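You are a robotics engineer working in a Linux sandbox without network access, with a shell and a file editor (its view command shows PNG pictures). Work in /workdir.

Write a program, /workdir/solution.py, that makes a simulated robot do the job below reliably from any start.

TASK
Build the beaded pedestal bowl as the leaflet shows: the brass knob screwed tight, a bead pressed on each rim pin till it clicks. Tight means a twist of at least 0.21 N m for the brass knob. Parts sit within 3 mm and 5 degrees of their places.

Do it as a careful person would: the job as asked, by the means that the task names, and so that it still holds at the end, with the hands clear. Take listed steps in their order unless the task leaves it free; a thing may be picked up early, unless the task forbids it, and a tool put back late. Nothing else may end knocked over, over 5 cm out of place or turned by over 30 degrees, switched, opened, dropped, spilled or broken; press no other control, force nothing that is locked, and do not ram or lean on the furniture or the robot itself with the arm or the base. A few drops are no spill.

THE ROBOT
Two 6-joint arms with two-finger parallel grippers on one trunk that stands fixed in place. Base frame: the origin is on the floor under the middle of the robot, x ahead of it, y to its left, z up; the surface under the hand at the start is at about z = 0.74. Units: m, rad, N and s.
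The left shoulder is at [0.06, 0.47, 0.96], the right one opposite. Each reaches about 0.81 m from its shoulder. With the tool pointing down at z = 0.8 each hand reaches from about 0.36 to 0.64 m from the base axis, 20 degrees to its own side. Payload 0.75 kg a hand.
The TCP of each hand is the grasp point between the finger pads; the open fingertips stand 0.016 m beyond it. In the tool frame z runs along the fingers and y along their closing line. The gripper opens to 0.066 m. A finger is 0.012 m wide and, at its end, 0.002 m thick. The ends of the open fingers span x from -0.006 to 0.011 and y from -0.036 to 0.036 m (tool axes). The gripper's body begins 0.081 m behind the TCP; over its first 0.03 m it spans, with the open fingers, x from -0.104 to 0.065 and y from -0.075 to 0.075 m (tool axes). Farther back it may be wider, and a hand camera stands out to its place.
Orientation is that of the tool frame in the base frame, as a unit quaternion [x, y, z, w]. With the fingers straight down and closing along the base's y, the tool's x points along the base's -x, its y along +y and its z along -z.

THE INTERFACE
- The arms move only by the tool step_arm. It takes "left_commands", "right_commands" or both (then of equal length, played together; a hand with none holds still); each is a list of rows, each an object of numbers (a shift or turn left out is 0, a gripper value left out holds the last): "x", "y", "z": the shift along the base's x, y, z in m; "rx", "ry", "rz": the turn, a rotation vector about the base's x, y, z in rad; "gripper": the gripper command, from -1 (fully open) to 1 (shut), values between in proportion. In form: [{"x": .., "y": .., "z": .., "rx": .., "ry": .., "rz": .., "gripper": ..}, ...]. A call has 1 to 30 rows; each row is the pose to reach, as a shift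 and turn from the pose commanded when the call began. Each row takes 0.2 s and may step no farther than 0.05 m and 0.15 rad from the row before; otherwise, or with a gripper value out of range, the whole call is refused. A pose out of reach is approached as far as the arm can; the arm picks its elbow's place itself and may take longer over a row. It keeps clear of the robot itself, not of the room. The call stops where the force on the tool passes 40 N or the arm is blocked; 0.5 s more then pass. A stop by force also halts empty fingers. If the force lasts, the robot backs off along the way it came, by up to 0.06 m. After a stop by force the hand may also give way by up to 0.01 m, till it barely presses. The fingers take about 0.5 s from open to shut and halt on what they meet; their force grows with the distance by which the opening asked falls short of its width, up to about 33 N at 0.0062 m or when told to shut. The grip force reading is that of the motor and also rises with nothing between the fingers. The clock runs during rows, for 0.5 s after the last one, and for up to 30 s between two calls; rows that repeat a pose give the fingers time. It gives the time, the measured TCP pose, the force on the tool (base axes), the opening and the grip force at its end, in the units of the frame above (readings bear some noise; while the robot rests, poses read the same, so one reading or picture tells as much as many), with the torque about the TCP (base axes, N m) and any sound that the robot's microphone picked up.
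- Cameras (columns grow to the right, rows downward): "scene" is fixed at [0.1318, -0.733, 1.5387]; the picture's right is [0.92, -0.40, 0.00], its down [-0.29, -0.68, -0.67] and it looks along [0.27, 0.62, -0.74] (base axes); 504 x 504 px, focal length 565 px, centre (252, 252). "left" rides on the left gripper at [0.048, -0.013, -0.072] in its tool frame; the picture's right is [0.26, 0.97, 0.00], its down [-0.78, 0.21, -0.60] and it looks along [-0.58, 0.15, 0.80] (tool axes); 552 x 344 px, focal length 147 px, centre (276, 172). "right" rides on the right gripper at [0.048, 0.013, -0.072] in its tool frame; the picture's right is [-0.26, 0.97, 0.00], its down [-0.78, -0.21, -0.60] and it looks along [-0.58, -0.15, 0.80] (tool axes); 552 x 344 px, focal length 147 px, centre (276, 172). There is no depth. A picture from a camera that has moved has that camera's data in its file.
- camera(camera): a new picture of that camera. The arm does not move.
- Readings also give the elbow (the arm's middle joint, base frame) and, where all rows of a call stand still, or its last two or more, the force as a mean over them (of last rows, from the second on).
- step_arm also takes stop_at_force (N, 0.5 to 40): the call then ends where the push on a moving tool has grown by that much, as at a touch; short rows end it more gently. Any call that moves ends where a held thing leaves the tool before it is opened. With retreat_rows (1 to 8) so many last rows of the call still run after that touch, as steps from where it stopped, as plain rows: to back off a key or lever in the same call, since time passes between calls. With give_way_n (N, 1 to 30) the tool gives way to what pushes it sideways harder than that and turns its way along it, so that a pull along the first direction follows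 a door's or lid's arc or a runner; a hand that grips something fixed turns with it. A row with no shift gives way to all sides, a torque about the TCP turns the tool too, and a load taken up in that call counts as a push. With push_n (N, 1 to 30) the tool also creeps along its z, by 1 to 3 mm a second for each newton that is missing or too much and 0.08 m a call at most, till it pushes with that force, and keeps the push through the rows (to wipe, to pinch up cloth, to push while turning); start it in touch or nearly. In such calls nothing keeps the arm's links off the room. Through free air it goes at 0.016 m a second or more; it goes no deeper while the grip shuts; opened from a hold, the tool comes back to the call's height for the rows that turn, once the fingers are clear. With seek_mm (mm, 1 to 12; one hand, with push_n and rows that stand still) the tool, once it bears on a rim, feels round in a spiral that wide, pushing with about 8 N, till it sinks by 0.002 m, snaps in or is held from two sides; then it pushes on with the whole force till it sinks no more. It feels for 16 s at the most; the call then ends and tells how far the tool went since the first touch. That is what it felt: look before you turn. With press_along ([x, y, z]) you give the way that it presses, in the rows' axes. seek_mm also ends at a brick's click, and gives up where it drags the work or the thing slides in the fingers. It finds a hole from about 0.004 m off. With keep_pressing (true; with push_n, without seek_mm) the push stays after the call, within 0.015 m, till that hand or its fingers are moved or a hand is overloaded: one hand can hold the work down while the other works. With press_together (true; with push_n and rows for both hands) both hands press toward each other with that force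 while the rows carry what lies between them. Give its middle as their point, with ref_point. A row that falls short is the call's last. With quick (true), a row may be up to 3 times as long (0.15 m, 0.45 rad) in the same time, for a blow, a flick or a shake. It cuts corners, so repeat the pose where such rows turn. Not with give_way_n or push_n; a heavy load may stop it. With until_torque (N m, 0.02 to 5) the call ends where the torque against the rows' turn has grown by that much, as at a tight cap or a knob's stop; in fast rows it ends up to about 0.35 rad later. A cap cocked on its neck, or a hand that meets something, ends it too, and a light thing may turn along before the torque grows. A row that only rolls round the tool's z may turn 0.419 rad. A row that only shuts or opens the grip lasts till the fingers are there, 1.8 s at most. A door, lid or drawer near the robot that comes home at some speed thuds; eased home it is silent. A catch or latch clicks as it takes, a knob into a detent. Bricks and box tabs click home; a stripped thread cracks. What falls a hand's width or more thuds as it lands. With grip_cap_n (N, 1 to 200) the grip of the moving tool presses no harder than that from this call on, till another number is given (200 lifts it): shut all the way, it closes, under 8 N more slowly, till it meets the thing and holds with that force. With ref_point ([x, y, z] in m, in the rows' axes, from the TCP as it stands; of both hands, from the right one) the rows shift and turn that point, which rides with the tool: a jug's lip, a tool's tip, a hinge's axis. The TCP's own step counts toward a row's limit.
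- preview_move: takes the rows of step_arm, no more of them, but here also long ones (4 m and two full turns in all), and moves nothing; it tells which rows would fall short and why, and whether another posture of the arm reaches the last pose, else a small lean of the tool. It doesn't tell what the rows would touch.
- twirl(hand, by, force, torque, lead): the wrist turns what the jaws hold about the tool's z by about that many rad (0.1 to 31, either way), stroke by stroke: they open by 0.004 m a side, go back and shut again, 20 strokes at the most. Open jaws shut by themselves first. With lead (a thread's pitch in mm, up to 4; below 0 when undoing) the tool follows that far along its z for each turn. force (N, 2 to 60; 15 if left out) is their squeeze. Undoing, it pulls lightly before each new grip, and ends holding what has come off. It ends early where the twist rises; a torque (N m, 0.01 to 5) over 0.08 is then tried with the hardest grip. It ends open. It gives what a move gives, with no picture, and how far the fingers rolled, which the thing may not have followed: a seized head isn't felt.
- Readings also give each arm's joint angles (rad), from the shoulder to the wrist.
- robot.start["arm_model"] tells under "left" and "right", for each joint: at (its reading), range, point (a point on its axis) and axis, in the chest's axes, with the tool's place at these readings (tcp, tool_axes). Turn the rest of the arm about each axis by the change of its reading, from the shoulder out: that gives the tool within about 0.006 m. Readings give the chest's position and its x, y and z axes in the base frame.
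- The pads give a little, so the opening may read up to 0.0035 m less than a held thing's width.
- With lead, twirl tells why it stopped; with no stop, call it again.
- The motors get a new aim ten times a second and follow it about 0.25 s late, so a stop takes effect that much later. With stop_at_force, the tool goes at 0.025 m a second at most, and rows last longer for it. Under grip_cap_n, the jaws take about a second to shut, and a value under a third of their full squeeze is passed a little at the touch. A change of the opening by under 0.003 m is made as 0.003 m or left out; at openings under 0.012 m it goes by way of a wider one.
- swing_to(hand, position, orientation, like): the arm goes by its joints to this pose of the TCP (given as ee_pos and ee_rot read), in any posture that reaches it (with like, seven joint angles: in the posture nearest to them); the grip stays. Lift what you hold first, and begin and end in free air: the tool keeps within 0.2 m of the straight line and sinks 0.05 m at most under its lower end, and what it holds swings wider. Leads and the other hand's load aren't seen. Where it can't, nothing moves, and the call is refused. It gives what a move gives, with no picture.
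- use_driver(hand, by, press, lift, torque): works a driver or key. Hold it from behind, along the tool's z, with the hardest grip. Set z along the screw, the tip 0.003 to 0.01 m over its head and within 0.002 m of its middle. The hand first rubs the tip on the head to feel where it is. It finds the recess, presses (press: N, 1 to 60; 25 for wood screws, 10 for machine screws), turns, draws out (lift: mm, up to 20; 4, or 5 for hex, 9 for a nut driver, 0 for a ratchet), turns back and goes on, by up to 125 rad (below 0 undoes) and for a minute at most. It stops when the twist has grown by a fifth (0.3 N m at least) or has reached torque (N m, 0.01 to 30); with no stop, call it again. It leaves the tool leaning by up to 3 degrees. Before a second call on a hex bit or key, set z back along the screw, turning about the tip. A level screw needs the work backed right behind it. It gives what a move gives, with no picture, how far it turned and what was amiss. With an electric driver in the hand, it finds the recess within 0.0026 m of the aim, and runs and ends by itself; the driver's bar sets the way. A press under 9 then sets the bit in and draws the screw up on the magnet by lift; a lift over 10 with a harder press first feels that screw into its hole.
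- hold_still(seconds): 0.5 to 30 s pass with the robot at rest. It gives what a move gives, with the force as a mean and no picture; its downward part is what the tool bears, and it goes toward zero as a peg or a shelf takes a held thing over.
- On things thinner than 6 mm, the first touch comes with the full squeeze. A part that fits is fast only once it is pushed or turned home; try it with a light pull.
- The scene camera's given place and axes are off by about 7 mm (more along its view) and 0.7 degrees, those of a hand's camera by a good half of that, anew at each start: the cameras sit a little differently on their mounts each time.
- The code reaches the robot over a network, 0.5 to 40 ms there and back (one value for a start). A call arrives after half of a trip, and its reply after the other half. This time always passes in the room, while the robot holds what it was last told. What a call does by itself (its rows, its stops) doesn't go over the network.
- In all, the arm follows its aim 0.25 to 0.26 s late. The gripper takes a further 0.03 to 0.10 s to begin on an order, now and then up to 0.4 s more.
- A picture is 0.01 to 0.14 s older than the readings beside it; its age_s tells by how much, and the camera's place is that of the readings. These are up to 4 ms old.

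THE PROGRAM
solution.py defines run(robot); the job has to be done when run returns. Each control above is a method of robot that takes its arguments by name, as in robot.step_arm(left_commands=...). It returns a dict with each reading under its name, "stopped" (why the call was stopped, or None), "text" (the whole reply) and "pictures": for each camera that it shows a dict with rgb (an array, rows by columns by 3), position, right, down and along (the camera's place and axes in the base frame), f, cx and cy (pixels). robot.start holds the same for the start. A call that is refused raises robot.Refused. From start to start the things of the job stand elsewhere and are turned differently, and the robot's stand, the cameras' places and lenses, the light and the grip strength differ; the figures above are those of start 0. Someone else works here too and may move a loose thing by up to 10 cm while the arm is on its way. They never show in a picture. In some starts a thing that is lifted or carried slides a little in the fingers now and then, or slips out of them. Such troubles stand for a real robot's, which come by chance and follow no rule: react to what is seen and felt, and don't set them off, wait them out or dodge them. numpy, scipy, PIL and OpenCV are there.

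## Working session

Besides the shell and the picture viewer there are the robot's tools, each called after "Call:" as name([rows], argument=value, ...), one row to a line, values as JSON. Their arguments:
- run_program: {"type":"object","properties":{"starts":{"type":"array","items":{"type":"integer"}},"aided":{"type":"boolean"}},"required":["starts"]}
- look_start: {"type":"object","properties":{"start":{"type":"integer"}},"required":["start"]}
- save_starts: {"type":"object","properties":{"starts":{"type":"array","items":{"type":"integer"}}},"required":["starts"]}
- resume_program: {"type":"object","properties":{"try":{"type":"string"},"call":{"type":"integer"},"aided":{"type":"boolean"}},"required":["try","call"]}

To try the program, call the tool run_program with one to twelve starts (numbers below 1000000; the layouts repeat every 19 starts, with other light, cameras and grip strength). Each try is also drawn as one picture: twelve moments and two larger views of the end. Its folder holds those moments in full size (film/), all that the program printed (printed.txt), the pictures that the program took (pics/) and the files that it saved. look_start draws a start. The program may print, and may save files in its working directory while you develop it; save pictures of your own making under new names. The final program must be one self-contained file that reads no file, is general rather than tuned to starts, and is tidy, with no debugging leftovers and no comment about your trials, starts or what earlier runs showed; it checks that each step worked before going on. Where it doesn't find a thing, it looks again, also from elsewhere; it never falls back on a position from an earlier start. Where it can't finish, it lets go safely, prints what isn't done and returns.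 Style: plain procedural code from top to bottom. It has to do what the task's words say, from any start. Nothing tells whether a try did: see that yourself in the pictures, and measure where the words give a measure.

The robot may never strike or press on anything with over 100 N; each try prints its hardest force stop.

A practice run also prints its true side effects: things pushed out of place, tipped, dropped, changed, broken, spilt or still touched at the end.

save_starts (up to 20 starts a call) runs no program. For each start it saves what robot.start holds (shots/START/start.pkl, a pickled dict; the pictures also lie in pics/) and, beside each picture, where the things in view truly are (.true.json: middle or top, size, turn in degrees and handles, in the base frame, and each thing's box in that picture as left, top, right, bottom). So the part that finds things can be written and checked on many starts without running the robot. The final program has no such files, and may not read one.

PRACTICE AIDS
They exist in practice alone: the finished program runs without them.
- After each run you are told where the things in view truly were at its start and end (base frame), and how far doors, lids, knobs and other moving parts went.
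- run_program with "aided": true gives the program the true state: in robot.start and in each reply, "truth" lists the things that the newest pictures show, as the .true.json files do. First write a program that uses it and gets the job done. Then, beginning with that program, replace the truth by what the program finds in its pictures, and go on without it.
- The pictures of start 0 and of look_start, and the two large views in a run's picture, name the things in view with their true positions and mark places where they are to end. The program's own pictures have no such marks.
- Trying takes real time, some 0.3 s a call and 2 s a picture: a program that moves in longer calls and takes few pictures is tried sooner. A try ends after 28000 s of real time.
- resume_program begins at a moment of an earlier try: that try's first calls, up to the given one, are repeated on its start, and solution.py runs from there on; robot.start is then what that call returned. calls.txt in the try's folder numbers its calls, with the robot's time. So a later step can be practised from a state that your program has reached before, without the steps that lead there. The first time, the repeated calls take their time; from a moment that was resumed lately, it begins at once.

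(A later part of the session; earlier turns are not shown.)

```bash
cd /workdir && cat dev/p1_core.py
```

```text
"""Build the beaded pedestal bowl with the right arm.

All places are in the frame of the cutting mat (origin in the middle of its top). The mat's 20 mm grid gives the
true pose of the hand camera in every picture; the arm's joint offsets are fitted to these poses as they come in.
"""
from contextlib import suppress
from types import SimpleNamespace

import cv2
import numpy as np
from scipy.optimize import lsq_linear
from scipy.spatial.transform import Rotation

PITCH = 0.02
MAT_HALF = np.array([0.16, 0.36])
JOINTS = [0, 1, 3, 4, 5, 6]                                      # the six real joints among the seven readings
FINE = [1, 3, 4]                                                 # the shoulder and the wrist's two hinges
PLAY = np.array([0.0017, 0.012, 0.008, 0.0025, 0.003, 0.0015])   # lag of each joint behind its aim from friction
SAG = np.array([0.0, -0.015, -0.006, 0.0, 0.0, 0.0])
STIFFNESS = np.array([240.0, 240.0, 240.0, 100.0, 100.0, 100.0])
GIVE = np.array([0.001] * 3 + [0.003] * 3)                       # how far the camera may lie from its fitted pose
OPENING, WRIST = 0.066, 0.2
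UP = np.array([0.0, 0.0, 1.0])

S = SimpleNamespace()   # all that is known of the arm and the things; begin() fills it


class Trouble(Exception):
    """A step that cannot be finished."""


class Dropped(Exception):
    """A part has slipped out of the fingers."""


# ---------------------------------------------------------------- geometry

def turn(w):
    return cv2.Rodrigues(np.asarray(w, float))[0]


def turn_of(R):
    return Rotation.from_matrix(R).as_rotvec()


def nearest_rotation(M):
    U, _, V = np.linalg.svd(M)
    return U @ V


def gap(p, R, p0, R0):
    return np.r_[p - p0, turn_of(R @ R0.T)]


def length(v):
    return float(np.linalg.norm(v))


def at_height(p, z):
    return np.array([p[0], p[1], z])


def attitude(yaw, pitch=0.0, roll=0.0):
    """Tool axes: fingers down, leaning by pitch toward the heading yaw, the camera on the near side."""
    return turn([0, 0, yaw]) @ turn([0, -pitch, 0]) @ turn([roll, 0, 0]) @ np.diag([-1.0, 1.0, -1.0])


def least_turn(a, b):
    """The smallest turn, as a vector, that takes the direction a to b."""
    axis = np.cross(a, b)
    return axis * np.arctan2(length(axis), a @ b) / max(length(axis), 1e-9)


def wrap(angle):
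    return (angle + np.pi) % (2 * np.pi) - np.pi


def lean_and_yaw(R):
    lean = least_turn(-UP, R[:, 2])
    x = turn(-lean) @ R[:, 0]
    return lean, np.arctan2(-x[1], -x[0])


def heading(p):
    """Direction from the shoulder to a place."""
    shoulder = S.theta[:3] + turn(S.theta[3:6]) @ (S.arm.point[1] - S.origin)
    return float(np.arctan2(p[1] - shoulder[1], p[0] - shoulder[0]))


# ---------------------------------------------------------------- the mat's grid

def rays(pic, uv):
    uv = np.asarray(uv, float)
    return np.concatenate([(uv - [pic['cx'], pic['cy']]) / pic['f'], np.ones(uv.shape[:-1] + (1,))], -1)


def green_mask(rgb):
    soft = cv2.GaussianBlur(rgb.astype(np.float32), (0, 0), 1.5)
    r, g, b = soft[..., 0], soft[..., 1], soft[..., 2]
    return (g - r > 0.05 * g) & (g > 50) & (g > 0.92 * b)


def grid_points(pic):
    """Rays through the middles of thin bright lines on the mat, and the lines' normals in the picture."""
    green = cv2.erode(green_mask(pic['rgb']).astype(np.uint8), np.ones((5, 5), np.uint8)) > 0
    g = cv2.GaussianBlur(np.log(pic['rgb'].astype(np.float32) @ np.float32([1, 0.5, 0.5]) + 20), (0, 0), 1.0)
    gx, gy = cv2.Sobel(g, -1, 1, 0, ksize=1) / 2, cv2.Sobel(g, -1, 0, 1, ksize=1) / 2
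    xx, yy, xy = cv2.Sobel(g, -1, 2, 0, ksize=1), cv2.Sobel(g, -1, 0, 2, ksize=1), cv2.Sobel(g, -1, 1, 1, ksize=3) / 4
    angle = 0.5 * np.arctan2(-2 * cv2.GaussianBlur(xy, (0, 0), 1.2), cv2.GaussianBlur(yy - xx, (0, 0), 1.2))
    nx, ny = np.cos(angle), np.sin(angle)
    across = xx * nx * nx + 2 * xy * nx * ny + yy * ny * ny
    t = -(gx * nx + gy * ny) / np.minimum(across, -1e-6)
    ok = green & (across < -0.007) & (np.maximum(abs(t * nx), abs(t * ny)) <= 0.52)
    ok &= abs(xx + yy - across) < -0.5 * across
    v, u = np.nonzero(ok)
    return rays(pic, np.c_[u + 0.5 + (t * nx)[ok], v + 0.5 + (t * ny)[ok]]), np.c_[nx[ok], ny[ok]]


def grid_terms(ray, normal, f, c, R):
    """Where line points meet the mat, which way their line runs, and how that changes with the camera's pose."""
    d = ray @ R.T
    down = np.maximum(-d[:, 2], 1e-3)
    a, b, h = d[:, 0] / down, d[:, 1] / down, c[2]
    gx = (R[0, :2] + a[:, None] * R[2, :2]) * (h / down / f)[:, None]
    gy = (R[1, :2] + b[:, None] * R[2, :2]) * (h / down / f)[:, None]
    sx, sy = np.hypot(*gx.T), np.hypot(*gy.T)
    ax, ay = abs((gx * normal).sum(1)) / sx, abs((gy * normal).sum(1)) / sy
    on_y = ay > ax
    one, zero = np.ones_like(a), np.zeros_like(a)
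    J = np.where(on_y[:, None], np.c_[zero, one, b, h * (1 + b * b), -h * a * b, h * a],
                 np.c_[one, zero, a, h * a * b, -h * (1 + a * a), -h * b])
    per_pixel = np.where(on_y, sy, sx)
    usable = (np.maximum(ax, ay) > 0.95) & (per_pixel < 0.0045) & (down > 0.15)
    return c[:2] + h * np.c_[a, b], on_y, J, np.hypot(0.25 * per_pixel, 0.0003), usable


def grid_fit(ray, normal, f, c0, R0, seed, spread):
    """Fit the camera's pose to the grid: from a patch round the seed outward, or with no seed to all of it at once."""
    c, R = c0.copy(), R0.copy()
    hit, on_y, J, sigma, usable = grid_terms(ray, normal, f, c, R)
    far = np.zeros(len(hit)) if seed is None else np.hypot(*(hit - hit[seed]).T)
    for k in (0, 1):
        near = usable & (far < 0.03) & (on_y == k)
        c[k] -= np.angle(np.exp(2j * np.pi * hit[near, k] / PITCH).sum()) * PITCH / (2 * np.pi)
    prior = 1 / np.array([0.02, 0.02, spread[0], spread[1], spread[1], spread[1]]) ** 2
    for reach, soft in ((0.03, 8), (0.03, 4), (0.045, 4), (0.065, 4), (0.1, 4), (0.15, 4), (0.25, 4), (1, 4), (1, 3), (1, 3), (1, 3)):
        hit, on_y, J, sigma, usable = grid_terms(ray, normal, f, c, R)
        value = np.where(on_y, hit[:, 1], hit[:, 0])
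        miss = value - PITCH * np.round(value / PITCH)
        w = (usable & (far < reach)) / (1 + (miss / (soft * sigma)) ** 2) ** 2 / sigma ** 2 / 10
        H = (J * w[:, None]).T @ J + np.diag(prior)
        step = -np.linalg.solve(H, J.T @ (w * miss) + prior * gap(c, R, c0, R0))
        c, R = c + step[:3], turn(step[3:]) @ R
    return SimpleNamespace(c=c, R=R, H=H, good=int((usable & (abs(miss) < 2.5 * sigma)).sum()), all=int(usable.sum()))


def grid_pose(pic, c0, R0, spread):
    """The camera's pose over the mat, up to whole cells of the grid; None where too little of it shows."""
    ray, normal = grid_points(pic)
    hit, on_y, _, _, usable = grid_terms(ray, normal, pic['f'], c0, R0)
    index = np.nonzero(usable)[0]
    if len(index) < 150:
        return None
    seeds = index[np.linspace(0, len(index) - 1, 60).astype(int)]
    near = (np.linalg.norm(hit[seeds, None] - hit[None], axis=2) < 0.03) & usable
    merit = np.minimum((near & on_y).sum(1), (near & ~on_y).sum(1))
    best = None
    for seed in [None, *seeds[np.argsort(-merit)][[0, 4, 8, 14, 20, 28]]]:
        fit = grid_fit(ray, normal, pic['f'], c0, R0, seed, spread)
        if best is None or fit.good > best.good:
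            best = fit
        if best.good > 0.85 * best.all:
            break
    return best if best.good > 0.65 * best.all else None


def cell_votes(pic, c, R, shifts):
    """How well the mat's outline fits the green area, for shifts of the camera by whole cells."""
    green = green_mask(pic['rgb'])[2::4, 2::4]
    soft = cv2.GaussianBlur(pic['rgb'].astype(np.float32), (0, 0), 1.5)[2::4, 2::4]
    wood = (soft[..., 0] > 0.99 * soft[..., 1]) & (soft[..., 0] > 1.05 * soft[..., 2]) & (soft[..., 0] > 90)
    v, u = np.mgrid[2:pic['rgb'].shape[0]:4, 2:pic['rgb'].shape[1]:4]
    d = rays(pic, np.stack([u, v], -1) + 0.5) @ R.T
    ok = d[..., 2] < -0.2 * np.linalg.norm(d, axis=-1)
    hit = c[:2] + c[2] * d[ok][:, :2] / -d[ok][:, 2:]
    inside = abs(hit[None] + PITCH * shifts[:, None, None]) < MAT_HALF
    return (inside[..., 0] * (green[ok] * 1.0 - wood[ok])) @ inside[..., 1].T


# ---------------------------------------------------------------- the arm's model

def read_arm_model(start):
    model, chest = start['arm_model']['right'], np.array(start['chest position'])
    axis, (low, high) = np.array(model['axis'])[JOINTS], np.array(model['range'])[JOINTS].T
    low[2] = 0.25   # the elbow stays a little bent
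    return SimpleNamespace(at=np.array(model['at'])[JOINTS], point=np.array(model['point'])[JOINTS] + chest,
                           axis=axis / np.linalg.norm(axis, axis=1)[:, None], tcp=np.array(model['tcp']) + chest,
                           R=nearest_rotation(np.array(model['tool_axes']).T), low=low + 0.02, high=high - 0.02)


def read_pose(reply, hand='right'):
    return np.array(reply[hand + '_ee_pos']), Rotation.from_quat(reply[hand + '_ee_rot']).as_matrix()


def nominal_tool(q):
    """Pose and Jacobian of the tool in the base frame, as the robot reckons them."""
    R, t, points, axes = np.eye(3), np.zeros(3), [], []
    for p, a, dq in zip(S.arm.point, S.arm.axis, q - S.arm.at):
        points.append(R @ p + t)
        axes.append(R @ a)
        Rj = turn(a * dq)
        t, R = R @ (p - Rj @ p) + t, R @ Rj
    tcp, axes = R @ S.arm.tcp + t, np.array(axes)
    return tcp, R @ S.arm.R, np.r_[np.cross(axes, tcp - np.array(points)).T, axes.T]


def fitted_tool(q):
    """The same in the mat's frame. S.theta: the mat's pose, the joints' offsets, the camera's seat."""
    p, R, J = nominal_tool(q + S.theta[6:12])
    B = turn(S.theta[3:6])
    return B @ (p - S.origin) + S.theta[:3], B @ R, np.r_[B @ J[:3], B @ J[3:]]


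def true_tool(q):
    """The fitted pose with the bend that the last picture showed."""
    p, R, J = fitted_tool(q)
    return p + S.bend[:3], turn(S.bend[3:]) @ R, J


def camera_on(p, R):
    return p + R @ (S.seat[0] + S.theta[12:15]), R @ turn(S.theta[15:18]) @ S.seat[1]


def joints_for(model, p, R, q):
    """Joint angles for a pose; out of reach, the attitude gives way before the place."""
    weight, q = np.array([1.0, 1.0, 1.0, 0.03, 0.03, 0.03]), np.clip(q, S.arm.low, S.arm.high)
    for _ in range(25):
        p0, R0, J = model(q)
        bounds = np.maximum(S.arm.low - q, -0.2), np.minimum(S.arm.high - q, 0.2)
        step = lsq_linear(J * weight[:, None], gap(p, R, p0, R0) * weight, bounds, method='bvls').x
        q = q + step
        if length(step) < 5e-4:
            break
    return q


def calibrate():
    """Fit S.theta to the camera poses seen with an unloaded hand."""
    prior = 1 / np.r_[0.04, 0.04, 0.002, 0.002, 0.002, 0.08, [0.06] * 6, [0.004] * 3, [0.008] * 3] ** 2
    for _ in range(3):
        H, g = np.diag(prior), -prior * S.theta
        for q, fix, weight in S.fixes:
            p, R, J = fitted_tool(q)
            c, Rc = camera_on(p, R)
            A = np.zeros((6, 18))
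            A[:, :6] = np.eye(6)
            A[:3, 3:6] = np.cross(np.eye(3), c - S.theta[:3]).T
            A[:, 6:12] = J
            A[:3, 6:12] += np.cross(J[3:].T, c - p).T
            A[:3, 12:15] = A[3:, 15:18] = R
            miss = gap(fix.c, fix.R, c, Rc)
            W = weight / (1 + miss @ weight @ miss / 30)
            H, g = H + A.T @ W @ A, g + A.T @ W @ miss
        S.theta = S.theta + np.linalg.solve(H, g)


def view_from(p, R, rgb):
    c, Rc = camera_on(p, R)
    return SimpleNamespace(rgb=rgb, f=S.lens.f, cx=S.lens.cx, cy=S.lens.cy, c=c, R=Rc, tool=(p, R), width=S.width)


def look(learn=False):
    """A picture from the right hand with the camera's true pose (c, R); it also corrects the tool's pose."""
    pic = S.robot.camera(camera='right')['pictures']['right']
    p, R, _ = fitted_tool(S.q)
    c0, R0 = camera_on(*true_tool(S.q)[:2])
    fix = grid_pose(pic, c0, R0, (0.008, 0.08) if len(S.fixes) < 6 else (0.003, 0.02))
    if fix is not None:
        fix.c[:2] -= PITCH * np.round((fix.c - c0)[:2] / PITCH)
        miss = gap(fix.c, fix.R, *camera_on(p, R))
    if fix is not None and (len(S.fixes) < 12 or miss @ np.linalg.solve(np.linalg.inv(fix.H) + np.diag(GIVE ** 2), miss) < 25):
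        if learn:
            slack = np.diag(np.array([0.0003] * 3 + [0.001] * 3) ** 2)
            S.fixes.append((S.q, fix, np.linalg.inv(np.linalg.inv(fix.H) + slack)))
            calibrate()
            p, R, _ = fitted_tool(S.q)
        c, Rc = camera_on(p, R)
        trust = np.diag(1 / GIVE ** 2) * (0.1 if S.carried and S.carried.part is not BEAD else 1.0)
        off = np.linalg.solve(fix.H + trust, fix.H @ gap(fix.c, fix.R, c, Rc))
        S.bend = np.r_[off[:3] + np.cross(off[3:], p - c), off[3:]]
    S.p, S.R, _ = true_tool(S.q)
    return prepare(view_from(S.p, S.R, pic['rgb']))


# ---------------------------------------------------------------- moving

def note(reply):
    """Take in the readings of a call; the pose reading is finer than that of the joints."""
    S.reply, S.width = reply, reply['right_gripper_width']
    S.clicks += 'snap' in str(reply.get('heard'))
    q = np.array(reply['right_joint angles'])[JOINTS]
    p, R, J = nominal_tool(q)
    w = np.array([1e4] * 3 + [1.2e3] * 3)
    S.q = q + np.linalg.lstsq(np.r_[J * w[:, None], 3e3 * np.eye(6)],
                              np.r_[gap(*read_pose(reply), p, R) * w, np.zeros(6)], rcond=None)[0]
    S.p, S.R, _ = true_tool(S.q)


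def check_load():
    if S.carried and S.width < 0.5 * S.carried.part.width:
        raise Dropped


def as_row(shift, gripper=None):
    row = dict(zip(('x', 'y', 'z', 'rx', 'ry', 'rz'), map(float, shift)))
    if gripper is not None:
        row['gripper'] = float(gripper)
    return row


def short_steps(last, aims):
    """The aims, with as many more between them as the longest step of a row asks for."""
    steps = []
    for aim in aims:
        step = gap(*nominal_tool(aim)[:2], *nominal_tool(last)[:2])
        parts = int(max(length(step[:3]) / 0.045, length(step[3:]) / 0.135, abs(aim[5] - last[5]) / 0.135)) + 1
        steps += [aim] if parts == 1 else short_steps(last, np.linspace(last, aim, parts + 1)[1:])
        last = aim
    return steps


def play(aims, gripper=None, **options):
    """Send joint aims as rows of the tool's pose."""
    p0, R0, _ = nominal_tool(S.aim)
    steps = short_steps(S.aim, aims)
    for first in range(0, len(steps), 30):
        rows = [as_row(gap(*nominal_tool(aim)[:2], p0, R0), gripper) for aim in steps[first:first + 30]]
        note(S.robot.step_arm(right_commands=rows, **options))
        S.aim = steps[first:first + 30][-1]
        p0, R0, _ = nominal_tool(S.aim)
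        if S.reply['stopped'] or 'out of reach' in S.reply['text'] and abs(S.aim - S.q - S.sag).max() > 0.035:
            S.aim, S.exact = S.q + S.sag, False
            break
    check_load()


def joints_along(p0, R0, q, p, R, step):
    """Joint angles along a straight line; the wrist rolls the way round that its range allows."""
    (lean0, yaw0), (lean, yaw) = lean_and_yaw(R0), lean_and_yaw(R)
    roll = wrap(yaw - yaw0)
    end = q[5] - roll + wrap(heading(p - WRIST * R[:, 2]) - heading(p0 - WRIST * R0[:, 2]))
    roll += end - wrap(end)
    n = int(max(length(p - p0) / step, (length(lean - lean0) + abs(roll)) / (4 * step))) + 1
    path = []
    for share in np.arange(1, n + 1) / n:
        q = joints_for(true_tool, p0 + share * (p - p0), turn(lean0 + share * (lean - lean0)) @ attitude(yaw0 + share * roll), q)
        path.append(q)
    return path


def droop(q):
    """The part of the joints' sag that comes from the hand's weight."""
    return 6.5 * nominal_tool(q)[2][2] / STIFFNESS


def move(*poses, step=0.03, gripper=None, free=True):
    """Go through the poses in straight lines, each joint's aim led by its friction and sag. free: nothing is to be touched."""
    path = [S.q]
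    for last, pose in zip(((S.p, S.R),) + poses, poses):
        path += joints_along(*last, path[-1], *pose, step)
    lead, aims = S.aim - S.q - S.sag, []
    for before, after in zip(path, path[1:]):
        lead = np.where(abs(after - before) > 0.0005, PLAY * np.sign(after - before), lead)
        aims.append(after + S.sag + droop(after) - droop(S.q) + lead)
    q0, S.sag = S.q, S.sag + droop(path[-1]) - droop(S.q)
    play(aims, gripper)
    if S.reply['stopped']:
        note(S.robot.hold_still(seconds=1))
        check_load()
        if free:
            raise Trouble('the arm was stopped on its way')
    elif free and length(true_tool(path[-1])[0] - S.p) > 0.04:
        raise Trouble('the arm cannot get there')
    elif free and abs(path[-1] - S.q).max() < 0.04:
        moved = abs(S.q - q0)
        S.sag = S.sag + np.clip(moved / 0.04, 0.1, 0.8) * (path[-1] - S.q) * (abs(path[-1] - q0) > 0.0005)


def fine_step(point, target):
    """Turns of the shoulder and the two wrist hinges that bring a point of the tool frame to a target."""
    J, arm = true_tool(S.q)[2], S.R @ point
    step = np.zeros(6)
    step[FINE] = np.linalg.solve((J[:3] + np.cross(J[3:].T, arm).T)[:, FINE], target - S.p - arm)
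    return step


def shoulder_aim(step):
    """The aim that turns the shoulder alone by a step; where it turns back it has its friction to cross first."""
    aim, way = S.aim.copy(), np.sign(step)
    aim[1] = S.q[1] + S.sag[1] + step + way * max(way * (S.aim - S.q - S.sag)[1], PLAY[1])
    return aim


def settle(target, point=np.zeros(3), within=0.0005, slack=0.0015):
    """Bring a point of the tool over a target by the wrist, which a dying shake frees from its friction."""
    for _ in range(7):
        step = fine_step(point, target)
        lift = abs(step[1]) > 2 * slack
        if not lift and length(step[3:5]) * WRIST < within:
            return
        aim, wanted = shoulder_aim(step[1]) if lift else S.aim.copy(), S.q + step
        aim[3:5] = (wanted + S.sag)[3:5]
        play([aim + np.r_[0, 0, 0, shake, shake, 0] for shake in (0.015, -0.012, 0.009, -0.006, 0.003, 0.0)])
        S.sag = S.sag + (wanted - S.q) * [0, 0, 0, 0.5, 0.5, 0]


def sink(step):
    """Lower the tool slowly by the shoulder alone."""
    aim, rows = shoulder_aim(step), int(step / 0.004) + 1
    play([aim - np.r_[0, step * (rows - 1 - i) / rows, 0, 0, 0, 0] for i in range(rows)])


def lead_for(force):
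    """How far the joints' aims must lie ahead for the tool to push with this force."""
    bend = true_tool(S.q)[2][:3].T @ force / STIFFNESS
    return bend + np.clip(bend, -PLAY / 2, PLAY / 2)


def jaws(width):
    return float(np.clip(1 - 2 * width / OPENING, -1, 1))


def set_jaws(width):
    """Open or shut to a width; 0 grips."""
    note(S.robot.step_arm(right_commands=[as_row(np.zeros(6), jaws(width))]))


def begin(robot):
    S.robot, S.arm = robot, read_arm_model(robot.start)
    S.origin, S.theta, S.bend, S.sag = np.array([0.4, -0.15, 0.745]), np.zeros(18), np.zeros(6), SAG
    S.fixes, S.things, S.beads, S.clicks = [], [], {}, 0
    S.plinth = S.dish = S.carried = S.lost = None
    pic = robot.start['pictures']['right']
    S.lens, (p, R) = SimpleNamespace(**pic), read_pose(robot.start)
    S.seat = R.T @ (pic['position'] - p), nearest_rotation(R.T @ np.array([pic['right'], pic['down'], pic['along']]).T)
    note(robot.start)
    S.aim, S.exact = S.q + S.sag, False


def swing(p, R):
    """Go to a pose by the joints; from then on the pose that the robot aims at is known exactly."""
    aim = joints_for(true_tool, p, R, S.q) + S.sag
    p, R, _ = nominal_tool(aim)
    try:
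        note(S.robot.swing_to(hand='right', position=p.tolist(), orientation=Rotation.from_matrix(R).as_quat().tolist(),
                              like=np.insert(aim, 2, 0.0).tolist()))
    except S.robot.Refused:
        return
    S.aim, S.exact = (S.q + S.sag, False) if S.reply['stopped'] else (aim, True)
    check_load()


def park_left_arm():
    p, _ = read_pose(S.reply, 'left')
    way = np.array([0.33, 0.45, 1.03]) - p
    n = int(length(way) / 0.04) + 1
    note(S.robot.step_arm(left_commands=[as_row(np.r_[way * i / n, 0, 0, 0]) for i in range(1, n + 1)]))


def find_mat():
    """Find which cell of the grid the camera is over, by the mat's outline."""
    shifts = np.arange(-6, 7)
    for x, y, z, yaw, pitch in ((-0.02, -0.2, 0.25, 0.2, -0.2), (0.0, -0.1, 0.27, 0.6, -0.2), (-0.04, -0.28, 0.22, 0.0, -0.1)):
        swing(np.array([x, y, z]), attitude(yaw, pitch))
        pic = S.robot.camera(camera='right')['pictures']['right']
        c0, R0 = camera_on(S.p, S.R)
        fix = grid_pose(pic, c0, R0, (0.008, 0.08))
        if fix is None:
            continue
        votes = cell_votes(pic, fix.c, fix.R, shifts)
        i, j = np.unravel_index(votes.argmax(), votes.shape)
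        if votes[i, j] - np.sort(votes.ravel())[-2] >= 10:
            fix.c[:2] += PITCH * shifts[[i, j]]
            S.fixes.append((S.q, fix, np.diag(1 / GIVE ** 2)))
            calibrate()
            S.p, S.R, _ = true_tool(S.q)
            return
    raise Trouble('the mat was not found')


def survey():
    """Look over the mat from many sides; this also calibrates the arm."""
    views = []
    for x, y, z, yaw, pitch, roll in ((0.0, -0.22, 0.16, -30, -10, 0), (0.02, -0.22, 0.13, 60, 0, 0), (-0.04, -0.2, 0.12, 20, 22, 0),
                                      (-0.05, -0.1, 0.15, 110, -5, 0), (-0.05, -0.05, 0.16, 40, -20, 0), (-0.06, 0.05, 0.16, 0, 0, 20),
                                      (-0.04, 0.12, 0.17, 60, 10, -15), (0.0, 0.17, 0.18, 55, 20, 0), (0.06, 0.03, 0.2, 100, 0, 0),
                                      (0.08, 0.0, 0.19, -20, 0, 0), (0.02, -0.03, 0.18, 40, 10, 0)):
        move((np.array([x, y, z]), attitude(*np.radians([yaw, pitch, roll]))))
        views.append(look(learn=True))
    return views
```

```bash
cd /workdir && cat dev/p2_vision.py
```

```text
# ---------------------------------------------------------------- seeing the parts

def revolve(profile, n=96):
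    a = np.arange(n) * 2 * np.pi / n
    return np.concatenate([np.c_[r * np.cos(a), r * np.sin(a), np.full(n, z)] for r, z in profile])


def ball_profile(r, half_axis, half_height):
    z = half_axis * np.sin(np.linspace(-1, 1, 21) * np.arcsin(half_height / half_axis))
    return np.c_[r * np.sqrt(1 - (z / half_axis) ** 2), z + half_height]


def shape(name, profile, blobs, solids, rings=(), tilts=(0,), **more):
    """A turned part; its frame is in the middle of its underside.

    profile: (radius, height) of its hull; blobs: ellipsoids (radius, half height, height) like its outline;
    solids: tubes (inner and outer radius, from, to) that contain it; tilts: the ways that it may lie, in degrees;
    rings: further edges (radius, height, facing up or down, darker inside).
    hold: the height where it is gripped; pad: where that lies in the tool's frame; width: the jaws' reading;
    pitches: leans of the tool for a grip; hole: the height of its hole's mouth; seat: its height in the bowl.
    """
    profile = np.array(profile, float)
    bulk = revolve([(r, z) for _, r, low, high in solids for z in (low, high)], 24)
    return SimpleNamespace(name=name, skin=revolve(profile), blobs=blobs, solids=solids, bulk=bulk, rings=rings, tilts=tilts,
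                           radius=profile[:, 0].max(), height=profile[:, 1].max(), **more)


RACK = shape('rack', [(0.008, 0.01)], [], [(0.0, 0.009, 0.0, 0.01)], hold=0.0)
PLINTH = shape('plinth', [(0.06, 0.001), (0.06, 0.0175)], [(0.06, 0.001, 0.0175), (0.06, 0.001, 0.001)],
               [(0.0, 0.06, 0.0, 0.018), (0.0, 0.004, 0.018, 0.111)], hold=0.009, seat=0.0)
FOOT = shape('foot', [(0.049, 0.0), (0.049, 0.002), (0.022, 0.052)], [(0.049, 0.001, 0.001), (0.022, 0.001, 0.052)],
             [(0.0, 0.049, 0.0, 0.008), (0.0, 0.042, 0.0, 0.017), (0.0, 0.033, 0.0, 0.028), (0.0, 0.026, 0.0, 0.052)],
             [(0.0037, 0.052, 1, False)],
             hold=0.045, pad=(0.002, 0.0, 0.011), width=0.045, pitches=(0, 15, -15, 30, -30), hole=0.049, seat=0.018)
COLLAR = shape('collar', ball_profile(0.02, 0.0135, 0.013), [(0.02, 0.0135, 0.013)], [(0.0, 0.02, 0.0, 0.026)],
               [(0.0037, 0.0255, 1, True)],
               hold=0.013, pad=(0.002, 0.0, 0.008), width=0.0378, pitches=(0, 15, -15, 30, -30), hole=0.0, seat=0.07)
DISH = shape('dish', [(0.0851, 0.0518), (0.0848, 0.0564)], [(0.085, 0.002, 0.054), (0.0735, 0.001, 0.056)],
             [(0.0, 0.052, 0.0, 0.005), (0.036, 0.052, 0.005, 0.015), (0.048, 0.068, 0.015, 0.035), (0.062, 0.078, 0.035, 0.05),
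              (0.069, 0.086, 0.05, 0.072)],
             [(0.0735, 0.0558, 1, False), (0.0035, 0.0042, 1, False)], hold=0.055, width=0.0066, hole=0.0, seat=0.0955)
KNOB = shape('knob', [(0.014, 0.0), (0.014, 0.015), (0.012, 0.0175), (0.007, 0.0195), (0.001, 0.02)], [(0.0145, 0.0145, 0.009)],
             [(0.0, 0.014, 0.0, 0.02)], [(0.0033, 0.0, -1, True)], (0, 90, 180),
             hold=0.011, pad=(0.002, 0.0, 0.01), width=0.0268, pitches=(0,), hole=0.0, seat=0.1)
BEAD = shape('bead', ball_profile(0.011, 0.011, 0.01), [(0.011, 0.011, 0.01)], [(0.0, 0.011, 0.0, 0.02)],
             [(0.0027, 0.019, 1, True), (0.0027, 0.001, -1, True)], (0, 30, 60, 90),
             hold=0.01, pad=(0.003, 0.0, 0.0097), width=0.0205, pitches=(-18, 18, -30, 30))
TABLE, ROD_TOP, DISH_FLOOR = -0.006, 0.111, 0.005
PIN_RING, PIN_FOOT, PIN_TOP, PIN_RADIUS, BEAD_SEAT = 0.079, 0.056, 0.071, 0.0022, 0.057
PIN_ANGLES = np.arange(12) * np.pi / 6
FINGER = np.array([(x, y, z) for z, x0, x1, y1 in ((0.017, -0.003, 0.009, 0.003), (-0.03, -0.012, 0.021, 0.026),
                                                    (-0.05, -0.016, 0.028, 0.042), (-0.066, -0.03, 0.03, 0.042),
                                                    (-0.08, -0.06, 0.025, 0.042))
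                   for x in (x0, x1) for y in (0.0, y1)])


def project(view, points):
    q = (points - view.c) @ view.R
    return view.f * q[..., :2] / np.maximum(q[..., 2:], 1e-4) + [view.cx, view.cy]


def sample(image, uv):
    uv = np.clip(uv - 0.5, -50, 5000).astype(np.float32)
    return cv2.remap(image, uv[..., 0], uv[..., 1], cv2.INTER_LINEAR)


def blot(mask, view, points, margin):
    hull = cv2.convexHull(np.clip(project(view, points), -3000, 3000).astype(np.float32)).round().astype(np.int32)
    cv2.fillConvexPoly(mask, hull, 0)
    cv2.polylines(mask, [hull], True, 0, 2 * margin + 1)


def prepare(view):
    """Add the picture as numbers, and where it is clear of the fingers."""
    view.image = view.rgb.astype(np.float32)
    view.clear = np.zeros(view.rgb.shape[:2], np.float32)
    view.clear[2:-2, 2:-2] = 1
    for side in (-1, 1):
        blot(view.clear, view, view.tool[0] + ((FINGER + [0, view.width / 2, 0]) * [1, side, 1]) @ view.tool[1].T, 1)
    return view


def outline(view, part, p, R):
    """Points on the part's silhouette and rings, their outward normals in the picture, and their kind."""
    skin = p + part.skin @ R.T
    uv = project(view, skin)
    a = np.arange(0, 2 * np.pi, np.pi / (108 if part is DISH else 36))
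    normal = np.c_[np.cos(a), np.sin(a)]
    index = (uv @ normal.T).argmax(0)
    keep = np.unique(index, return_index=True)[1]
    points, normals, kinds = [skin[index[keep]]], [normal[keep]], [np.zeros(len(keep), int)]
    for r, z, facing, dark in part.rings:
        sight = view.c - p - z * R[:, 2]
        if facing * sight @ R[:, 2] < 0.35 * length(sight):
            continue
        ring = p + revolve([(r, z)], 60 if r > 0.01 else 16) @ R.T
        uv = project(view, ring)
        along = np.roll(uv, 1, 0) - np.roll(uv, -1, 0)
        n = np.c_[along[:, 1], -along[:, 0]] / np.maximum(np.hypot(*along.T), 1e-6)[:, None]
        points.append(ring)
        normals.append(n * np.sign(((uv - uv.mean(0)) * n).sum()))
        kinds.append(np.full(len(ring), 2 if dark else 1))
    return np.concatenate(points), np.concatenate(normals), np.concatenate(kinds)


def peak(score):
    """Place (in samples, between them) and height of each row's maximum."""
    k = np.clip(score.argmax(1), 1, score.shape[1] - 2)
    a, b, c = (score[np.arange(len(k)), k + i] for i in (-1, 0, 1))
    return k + np.clip(0.5 * (a - c) / np.minimum(a - 2 * b + c, -1e-6), -1, 1), np.where((b >= a) & (b >= c), b, 0)


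def edge_offsets(view, uv, normal, kind, reach):
    """How far along its normal the picture's edge lies from each point, and how plain it is (0 to 1)."""
    t = np.arange(-reach - 1, reach + 1.01, 0.5)
    line = uv[:, None] + t[None, :, None] * normal[:, None]
    side = np.c_[-normal[:, 1], normal[:, 0]][:, None] * 0.6
    colour = (sample(view.image, line - side) + sample(view.image, line + side)) / 2
    rise = colour[:, 4:] - colour[:, :-4]
    bright = rise.mean(2)
    strength = abs(bright) + 1.5 * np.linalg.norm(rise - bright[..., None], axis=2)
    strength = np.where(kind[:, None] == 2, np.maximum(bright, 0), strength)
    place, height = peak(strength * (1 - 0.3 * (t[2:-2] / reach) ** 2))
    offset = t[2] + 0.5 * place
    seen = sample(view.clear, uv[:, None] + (offset[:, None] + [-1.5, 1.5])[..., None] * normal[:, None]).min(1) > 0.99
    return offset, np.clip((height - 5) / 20, 0, 1), seen


def pin_points(p, R, z):
    return p + np.c_[PIN_RING * np.cos(PIN_ANGLES), PIN_RING * np.sin(PIN_ANGLES), np.full(12, z)] @ R.T


def yellowness(view, uv):
    colour = sample(view.image, uv)
    return (colour[..., 0] + colour[..., 1] - 2 * colour[..., 2]) / (colour.sum(2) + 60)


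def pin_ends(view, fit):
    """How well the pins near the camera begin and end where a fit of the dish has them."""
    points = np.array([pin_points(fit.p, fit.R, z) for z in (PIN_FOOT - 0.004, PIN_FOOT, PIN_FOOT + 0.002,
                                                             PIN_TOP - 0.002, PIN_TOP, PIN_TOP + 0.004)])
    brass = np.clip((yellowness(view, project(view, points)) - 0.08) / 0.12, 0, 1)
    return np.array([-1, 1, 1, 1, 1, -1]) @ brass @ (np.linalg.norm(points[4] - view.c, axis=1) < 0.1)


def pin_offsets(view, p, R, reach):
    """As edge_offsets, for the pins, which show as yellow stripes on the dark dish."""
    base, top = pin_points(p, R, PIN_FOOT), pin_points(p, R, PIN_TOP)
    out = []
    for k in range(12):
        a, b = project(view, np.array([base[k], top[k]]))
        if (base[k] - view.c) @ view.R[:, 2] < 0.02:
            continue
        middle = (base[k] + top[k]) / 2
        n = np.array([b[1] - a[1], a[0] - b[0]]) / max(length(b - a), 1e-6)
        across = np.cross(R[:, 2], middle - view.c)
        half = abs((project(view, middle + PIN_RADIUS * across / max(length(across), 1e-9)) - project(view, middle)) @ n)
        t = np.arange(-reach, reach + 0.01, 0.5)
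        for share in (0.15, 0.5, 0.85):
            point = base[k] + share * (top[k] - base[k])
            line = project(view, point) + (
                t[None] + (half * np.array([-0.6, 0, 0.6, -1, 1]) + [0, 0, 0, -2, 2])[:, None])[..., None] * n
            yellow = yellowness(view, line)
            place, height = peak((yellow[:3].mean(0) - yellow[3:].max(0))[None])
            seen = sample(view.clear, line).min() > 0.99
            out.append((point, n, t[0] + 0.5 * place[0], np.clip((height[0] - 0.04) / 0.12, 0, 1), seen, 3))
    return [[np.array(column) for column in zip(*out)]] if out else []


def without(view, parts):
    """The view with these (part, p, R) blotted out."""
    view = SimpleNamespace(**{**vars(view), 'clear': view.clear.copy()})
    for part, p, R in parts:
        blot(view.clear, view, p + part.bulk @ R.T, 2)
    return view


def features(view, part, p, R, reach, beads=()):
    """A part's edge points with normal, offset, plainness, whether in sight, and kind (3: pins and the beads on them)."""
    seats = pin_points(p, R, BEAD_SEAT)[list(beads)]
    bare = without(view, [(BEAD, seat, R) for seat in seats]) if beads else view
    points, normal, kind = outline(view, part, p, R)
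    found = [[points, normal, *edge_offsets(bare, project(view, points), normal, kind, reach), kind]]
    if part is DISH:
        found += pin_offsets(bare, p, R, reach)
    for seat in seats:
        columns = [column[::3] for column in features(view, BEAD, seat, R, reach)]
        found.append(columns[:5] + [np.full(len(columns[0]), 3)])
    return [np.concatenate(column) for column in zip(*found)]


def fit_part(views, part, p0, R0, spread, axes=np.eye(3), reaches=(6, 4, 3, 2, 2), beads=()):
    """Fit a part's pose to pictures. spread: how far off its place (3, along the axes) and turn (3) may be.

    Gives the pose, by how many pixels the part looks too large (swell), which share of its outline, rings and pins
    the pictures bear out, and how many points that makes.
    """
    p, R, swell = p0.copy(), R0.copy(), 0.0
    prior = np.diag(1 / np.r_[spread, 0.4] ** 2)
    prior[:3, :3] = axes @ prior[:3, :3] @ axes.T
    for reach in reaches:
        rows, misses, weights, kinds = [], [], [], []
        for view in views:
            found = features(view, part, p, R, reach, beads)
            seen = found[4] & ((found[0] - view.c) @ view.R[:, 2] > 0.02)
            points, normal, offset, quality, _, kind = (column[seen] for column in found)
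            q = (points - view.c) @ view.R
            pull = np.c_[normal, -(normal * q[:, :2]).sum(1) / q[:, 2]] * (view.f / q[:, 2:]) @ view.R.T
            rows.append(np.c_[pull, np.cross(points - p, pull), kind == 0])
            misses.append(offset - swell * (kind == 0))
            weights.append(quality)
            kinds.append(kind)
        J, miss, quality, kind = (np.concatenate(column) for column in (rows, misses, weights, kinds))
        step = np.zeros(7)
        for soft in (reach, reach / 2, max(reach / 4, 0.7), max(reach / 4, 0.7)):
            w = quality / (1 + ((miss - J @ step) / soft) ** 2) ** 2 / 0.7 ** 2
            H = (J * w[:, None]).T @ J + prior
            step = np.linalg.solve(H, J.T @ (w * miss) - prior @ np.r_[gap(p, R, p0, R0), swell])
        p, R, swell = p + step[:3], turn(step[3:6]) @ R, swell + step[6]
    agree = (abs(miss - J @ step) < 0.9) & (quality > 0.25)
    share = [agree[kind == k].mean() if (kind == k).sum() >= 6 else np.nan for k in range(4)]
    return SimpleNamespace(p=p, R=R, swell=swell, outline=share[0], ring=np.fmax(share[1], share[2]), pins=share[3],
                           count=int(agree.sum()))


def edge_field(view):
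    """The picture's edges as vectors of twice their direction, of length up to 1; the grid's lines are left out."""
    if not hasattr(view, 'edges'):
        plain = np.log(cv2.morphologyEx(view.rgb, cv2.MORPH_OPEN, np.ones((3, 3), np.uint8)).astype(np.float32) + 25)
        bright = plain.mean(2, keepdims=True)
        soft = cv2.GaussianBlur(np.concatenate([bright, 2.5 * (plain - bright)], 2), (0, 0), 1.4)
        gx, gy = cv2.Sobel(soft, -1, 1, 0) / 8, cv2.Sobel(soft, -1, 0, 1) / 8
        scale = view.clear / ((gx * gx + gy * gy).sum(2) + 0.02 ** 2)
        view.edges = np.dstack([(gx * gx - gy * gy).sum(2) * scale, 2 * (gx * gy).sum(2) * scale, view.clear])
    return view.edges


def blob_votes(view, centres, radius, half):
    """For ellipsoids at these places: how well edges follow their outlines, and what share of them is in sight."""
    size = np.float32([radius, radius, half])
    eye = (view.c - centres).astype(np.float32) / size
    far = np.linalg.norm(eye, axis=1, keepdims=True).clip(1.01)
    side = np.cross(UP.astype(np.float32), eye + np.float32(1e-5))
    side /= np.linalg.norm(side, axis=1, keepdims=True)
    rim = np.sqrt(1 - 1 / far ** 2)
    frame = np.stack([side * rim, np.cross(eye / far, side) * rim, eye / far ** 2 - eye], 1) * size @ view.R.astype(np.float32)
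    a = np.arange(24) * np.pi / 12
    x, y, z = (frame[..., i] @ np.float32([np.cos(a), np.sin(a), np.ones(24)]) for i in range(3))
    u, v = (np.float32(view.f) * w / np.maximum(z, 1e-3) for w in (x, y))
    du, dv = np.roll(u, 1, 1) - np.roll(u, -1, 1), np.roll(v, 1, 1) - np.roll(v, -1, 1)
    edge = sample(edge_field(view), np.stack([u + np.float32(view.cx), v + np.float32(view.cy)], -1))
    span = du * du + dv * dv + 1e-6
    seen = edge[..., 2] * (z > 0.03) * np.clip(np.sqrt(span) / 4, 0, 1)
    return ((edge[..., 0] * (dv * dv - du * du) - 2 * edge[..., 1] * du * dv) / span * seen).mean(1), seen.mean(1)


def ground(points):
    """The height of the mat or the table under points."""
    return np.where((abs(points[..., :2]) < MAT_HALF).all(-1), 0.0, TABLE)


def likely_places(views, part, middle, half, lift, most):
    """The places in a rectangle, so far over the ground, where the part's outline shows best in the pictures."""
    step = 0.003
    x, y = (np.arange(m - h, m + h + step, step) for m, h in zip(middle, half))
    places = np.stack(np.meshgrid(x, y, [lift], indexing='ij'), -1).reshape(-1, 3)
    places[:, 2] += ground(places)
    votes, seen = np.zeros(len(places)), np.zeros(len(places))
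    for view in views:
        for radius, half_height, height in part.blobs:
            for first in range(0, len(places), 20000):
                rows = slice(first, first + 20000)
                more = blob_votes(view, places[rows] + height * UP, radius, half_height)
                votes[rows], seen[rows] = votes[rows] + more[0], seen[rows] + more[1]
    score, out = votes / (seen + 0.7 * len(part.blobs)), []
    for _ in range(most):
        best = score.argmax()
        out.append((places[best], score[best]))
        score[np.linalg.norm(places - places[best], axis=1) < max(part.radius, 0.012)] = -1
    return out
```

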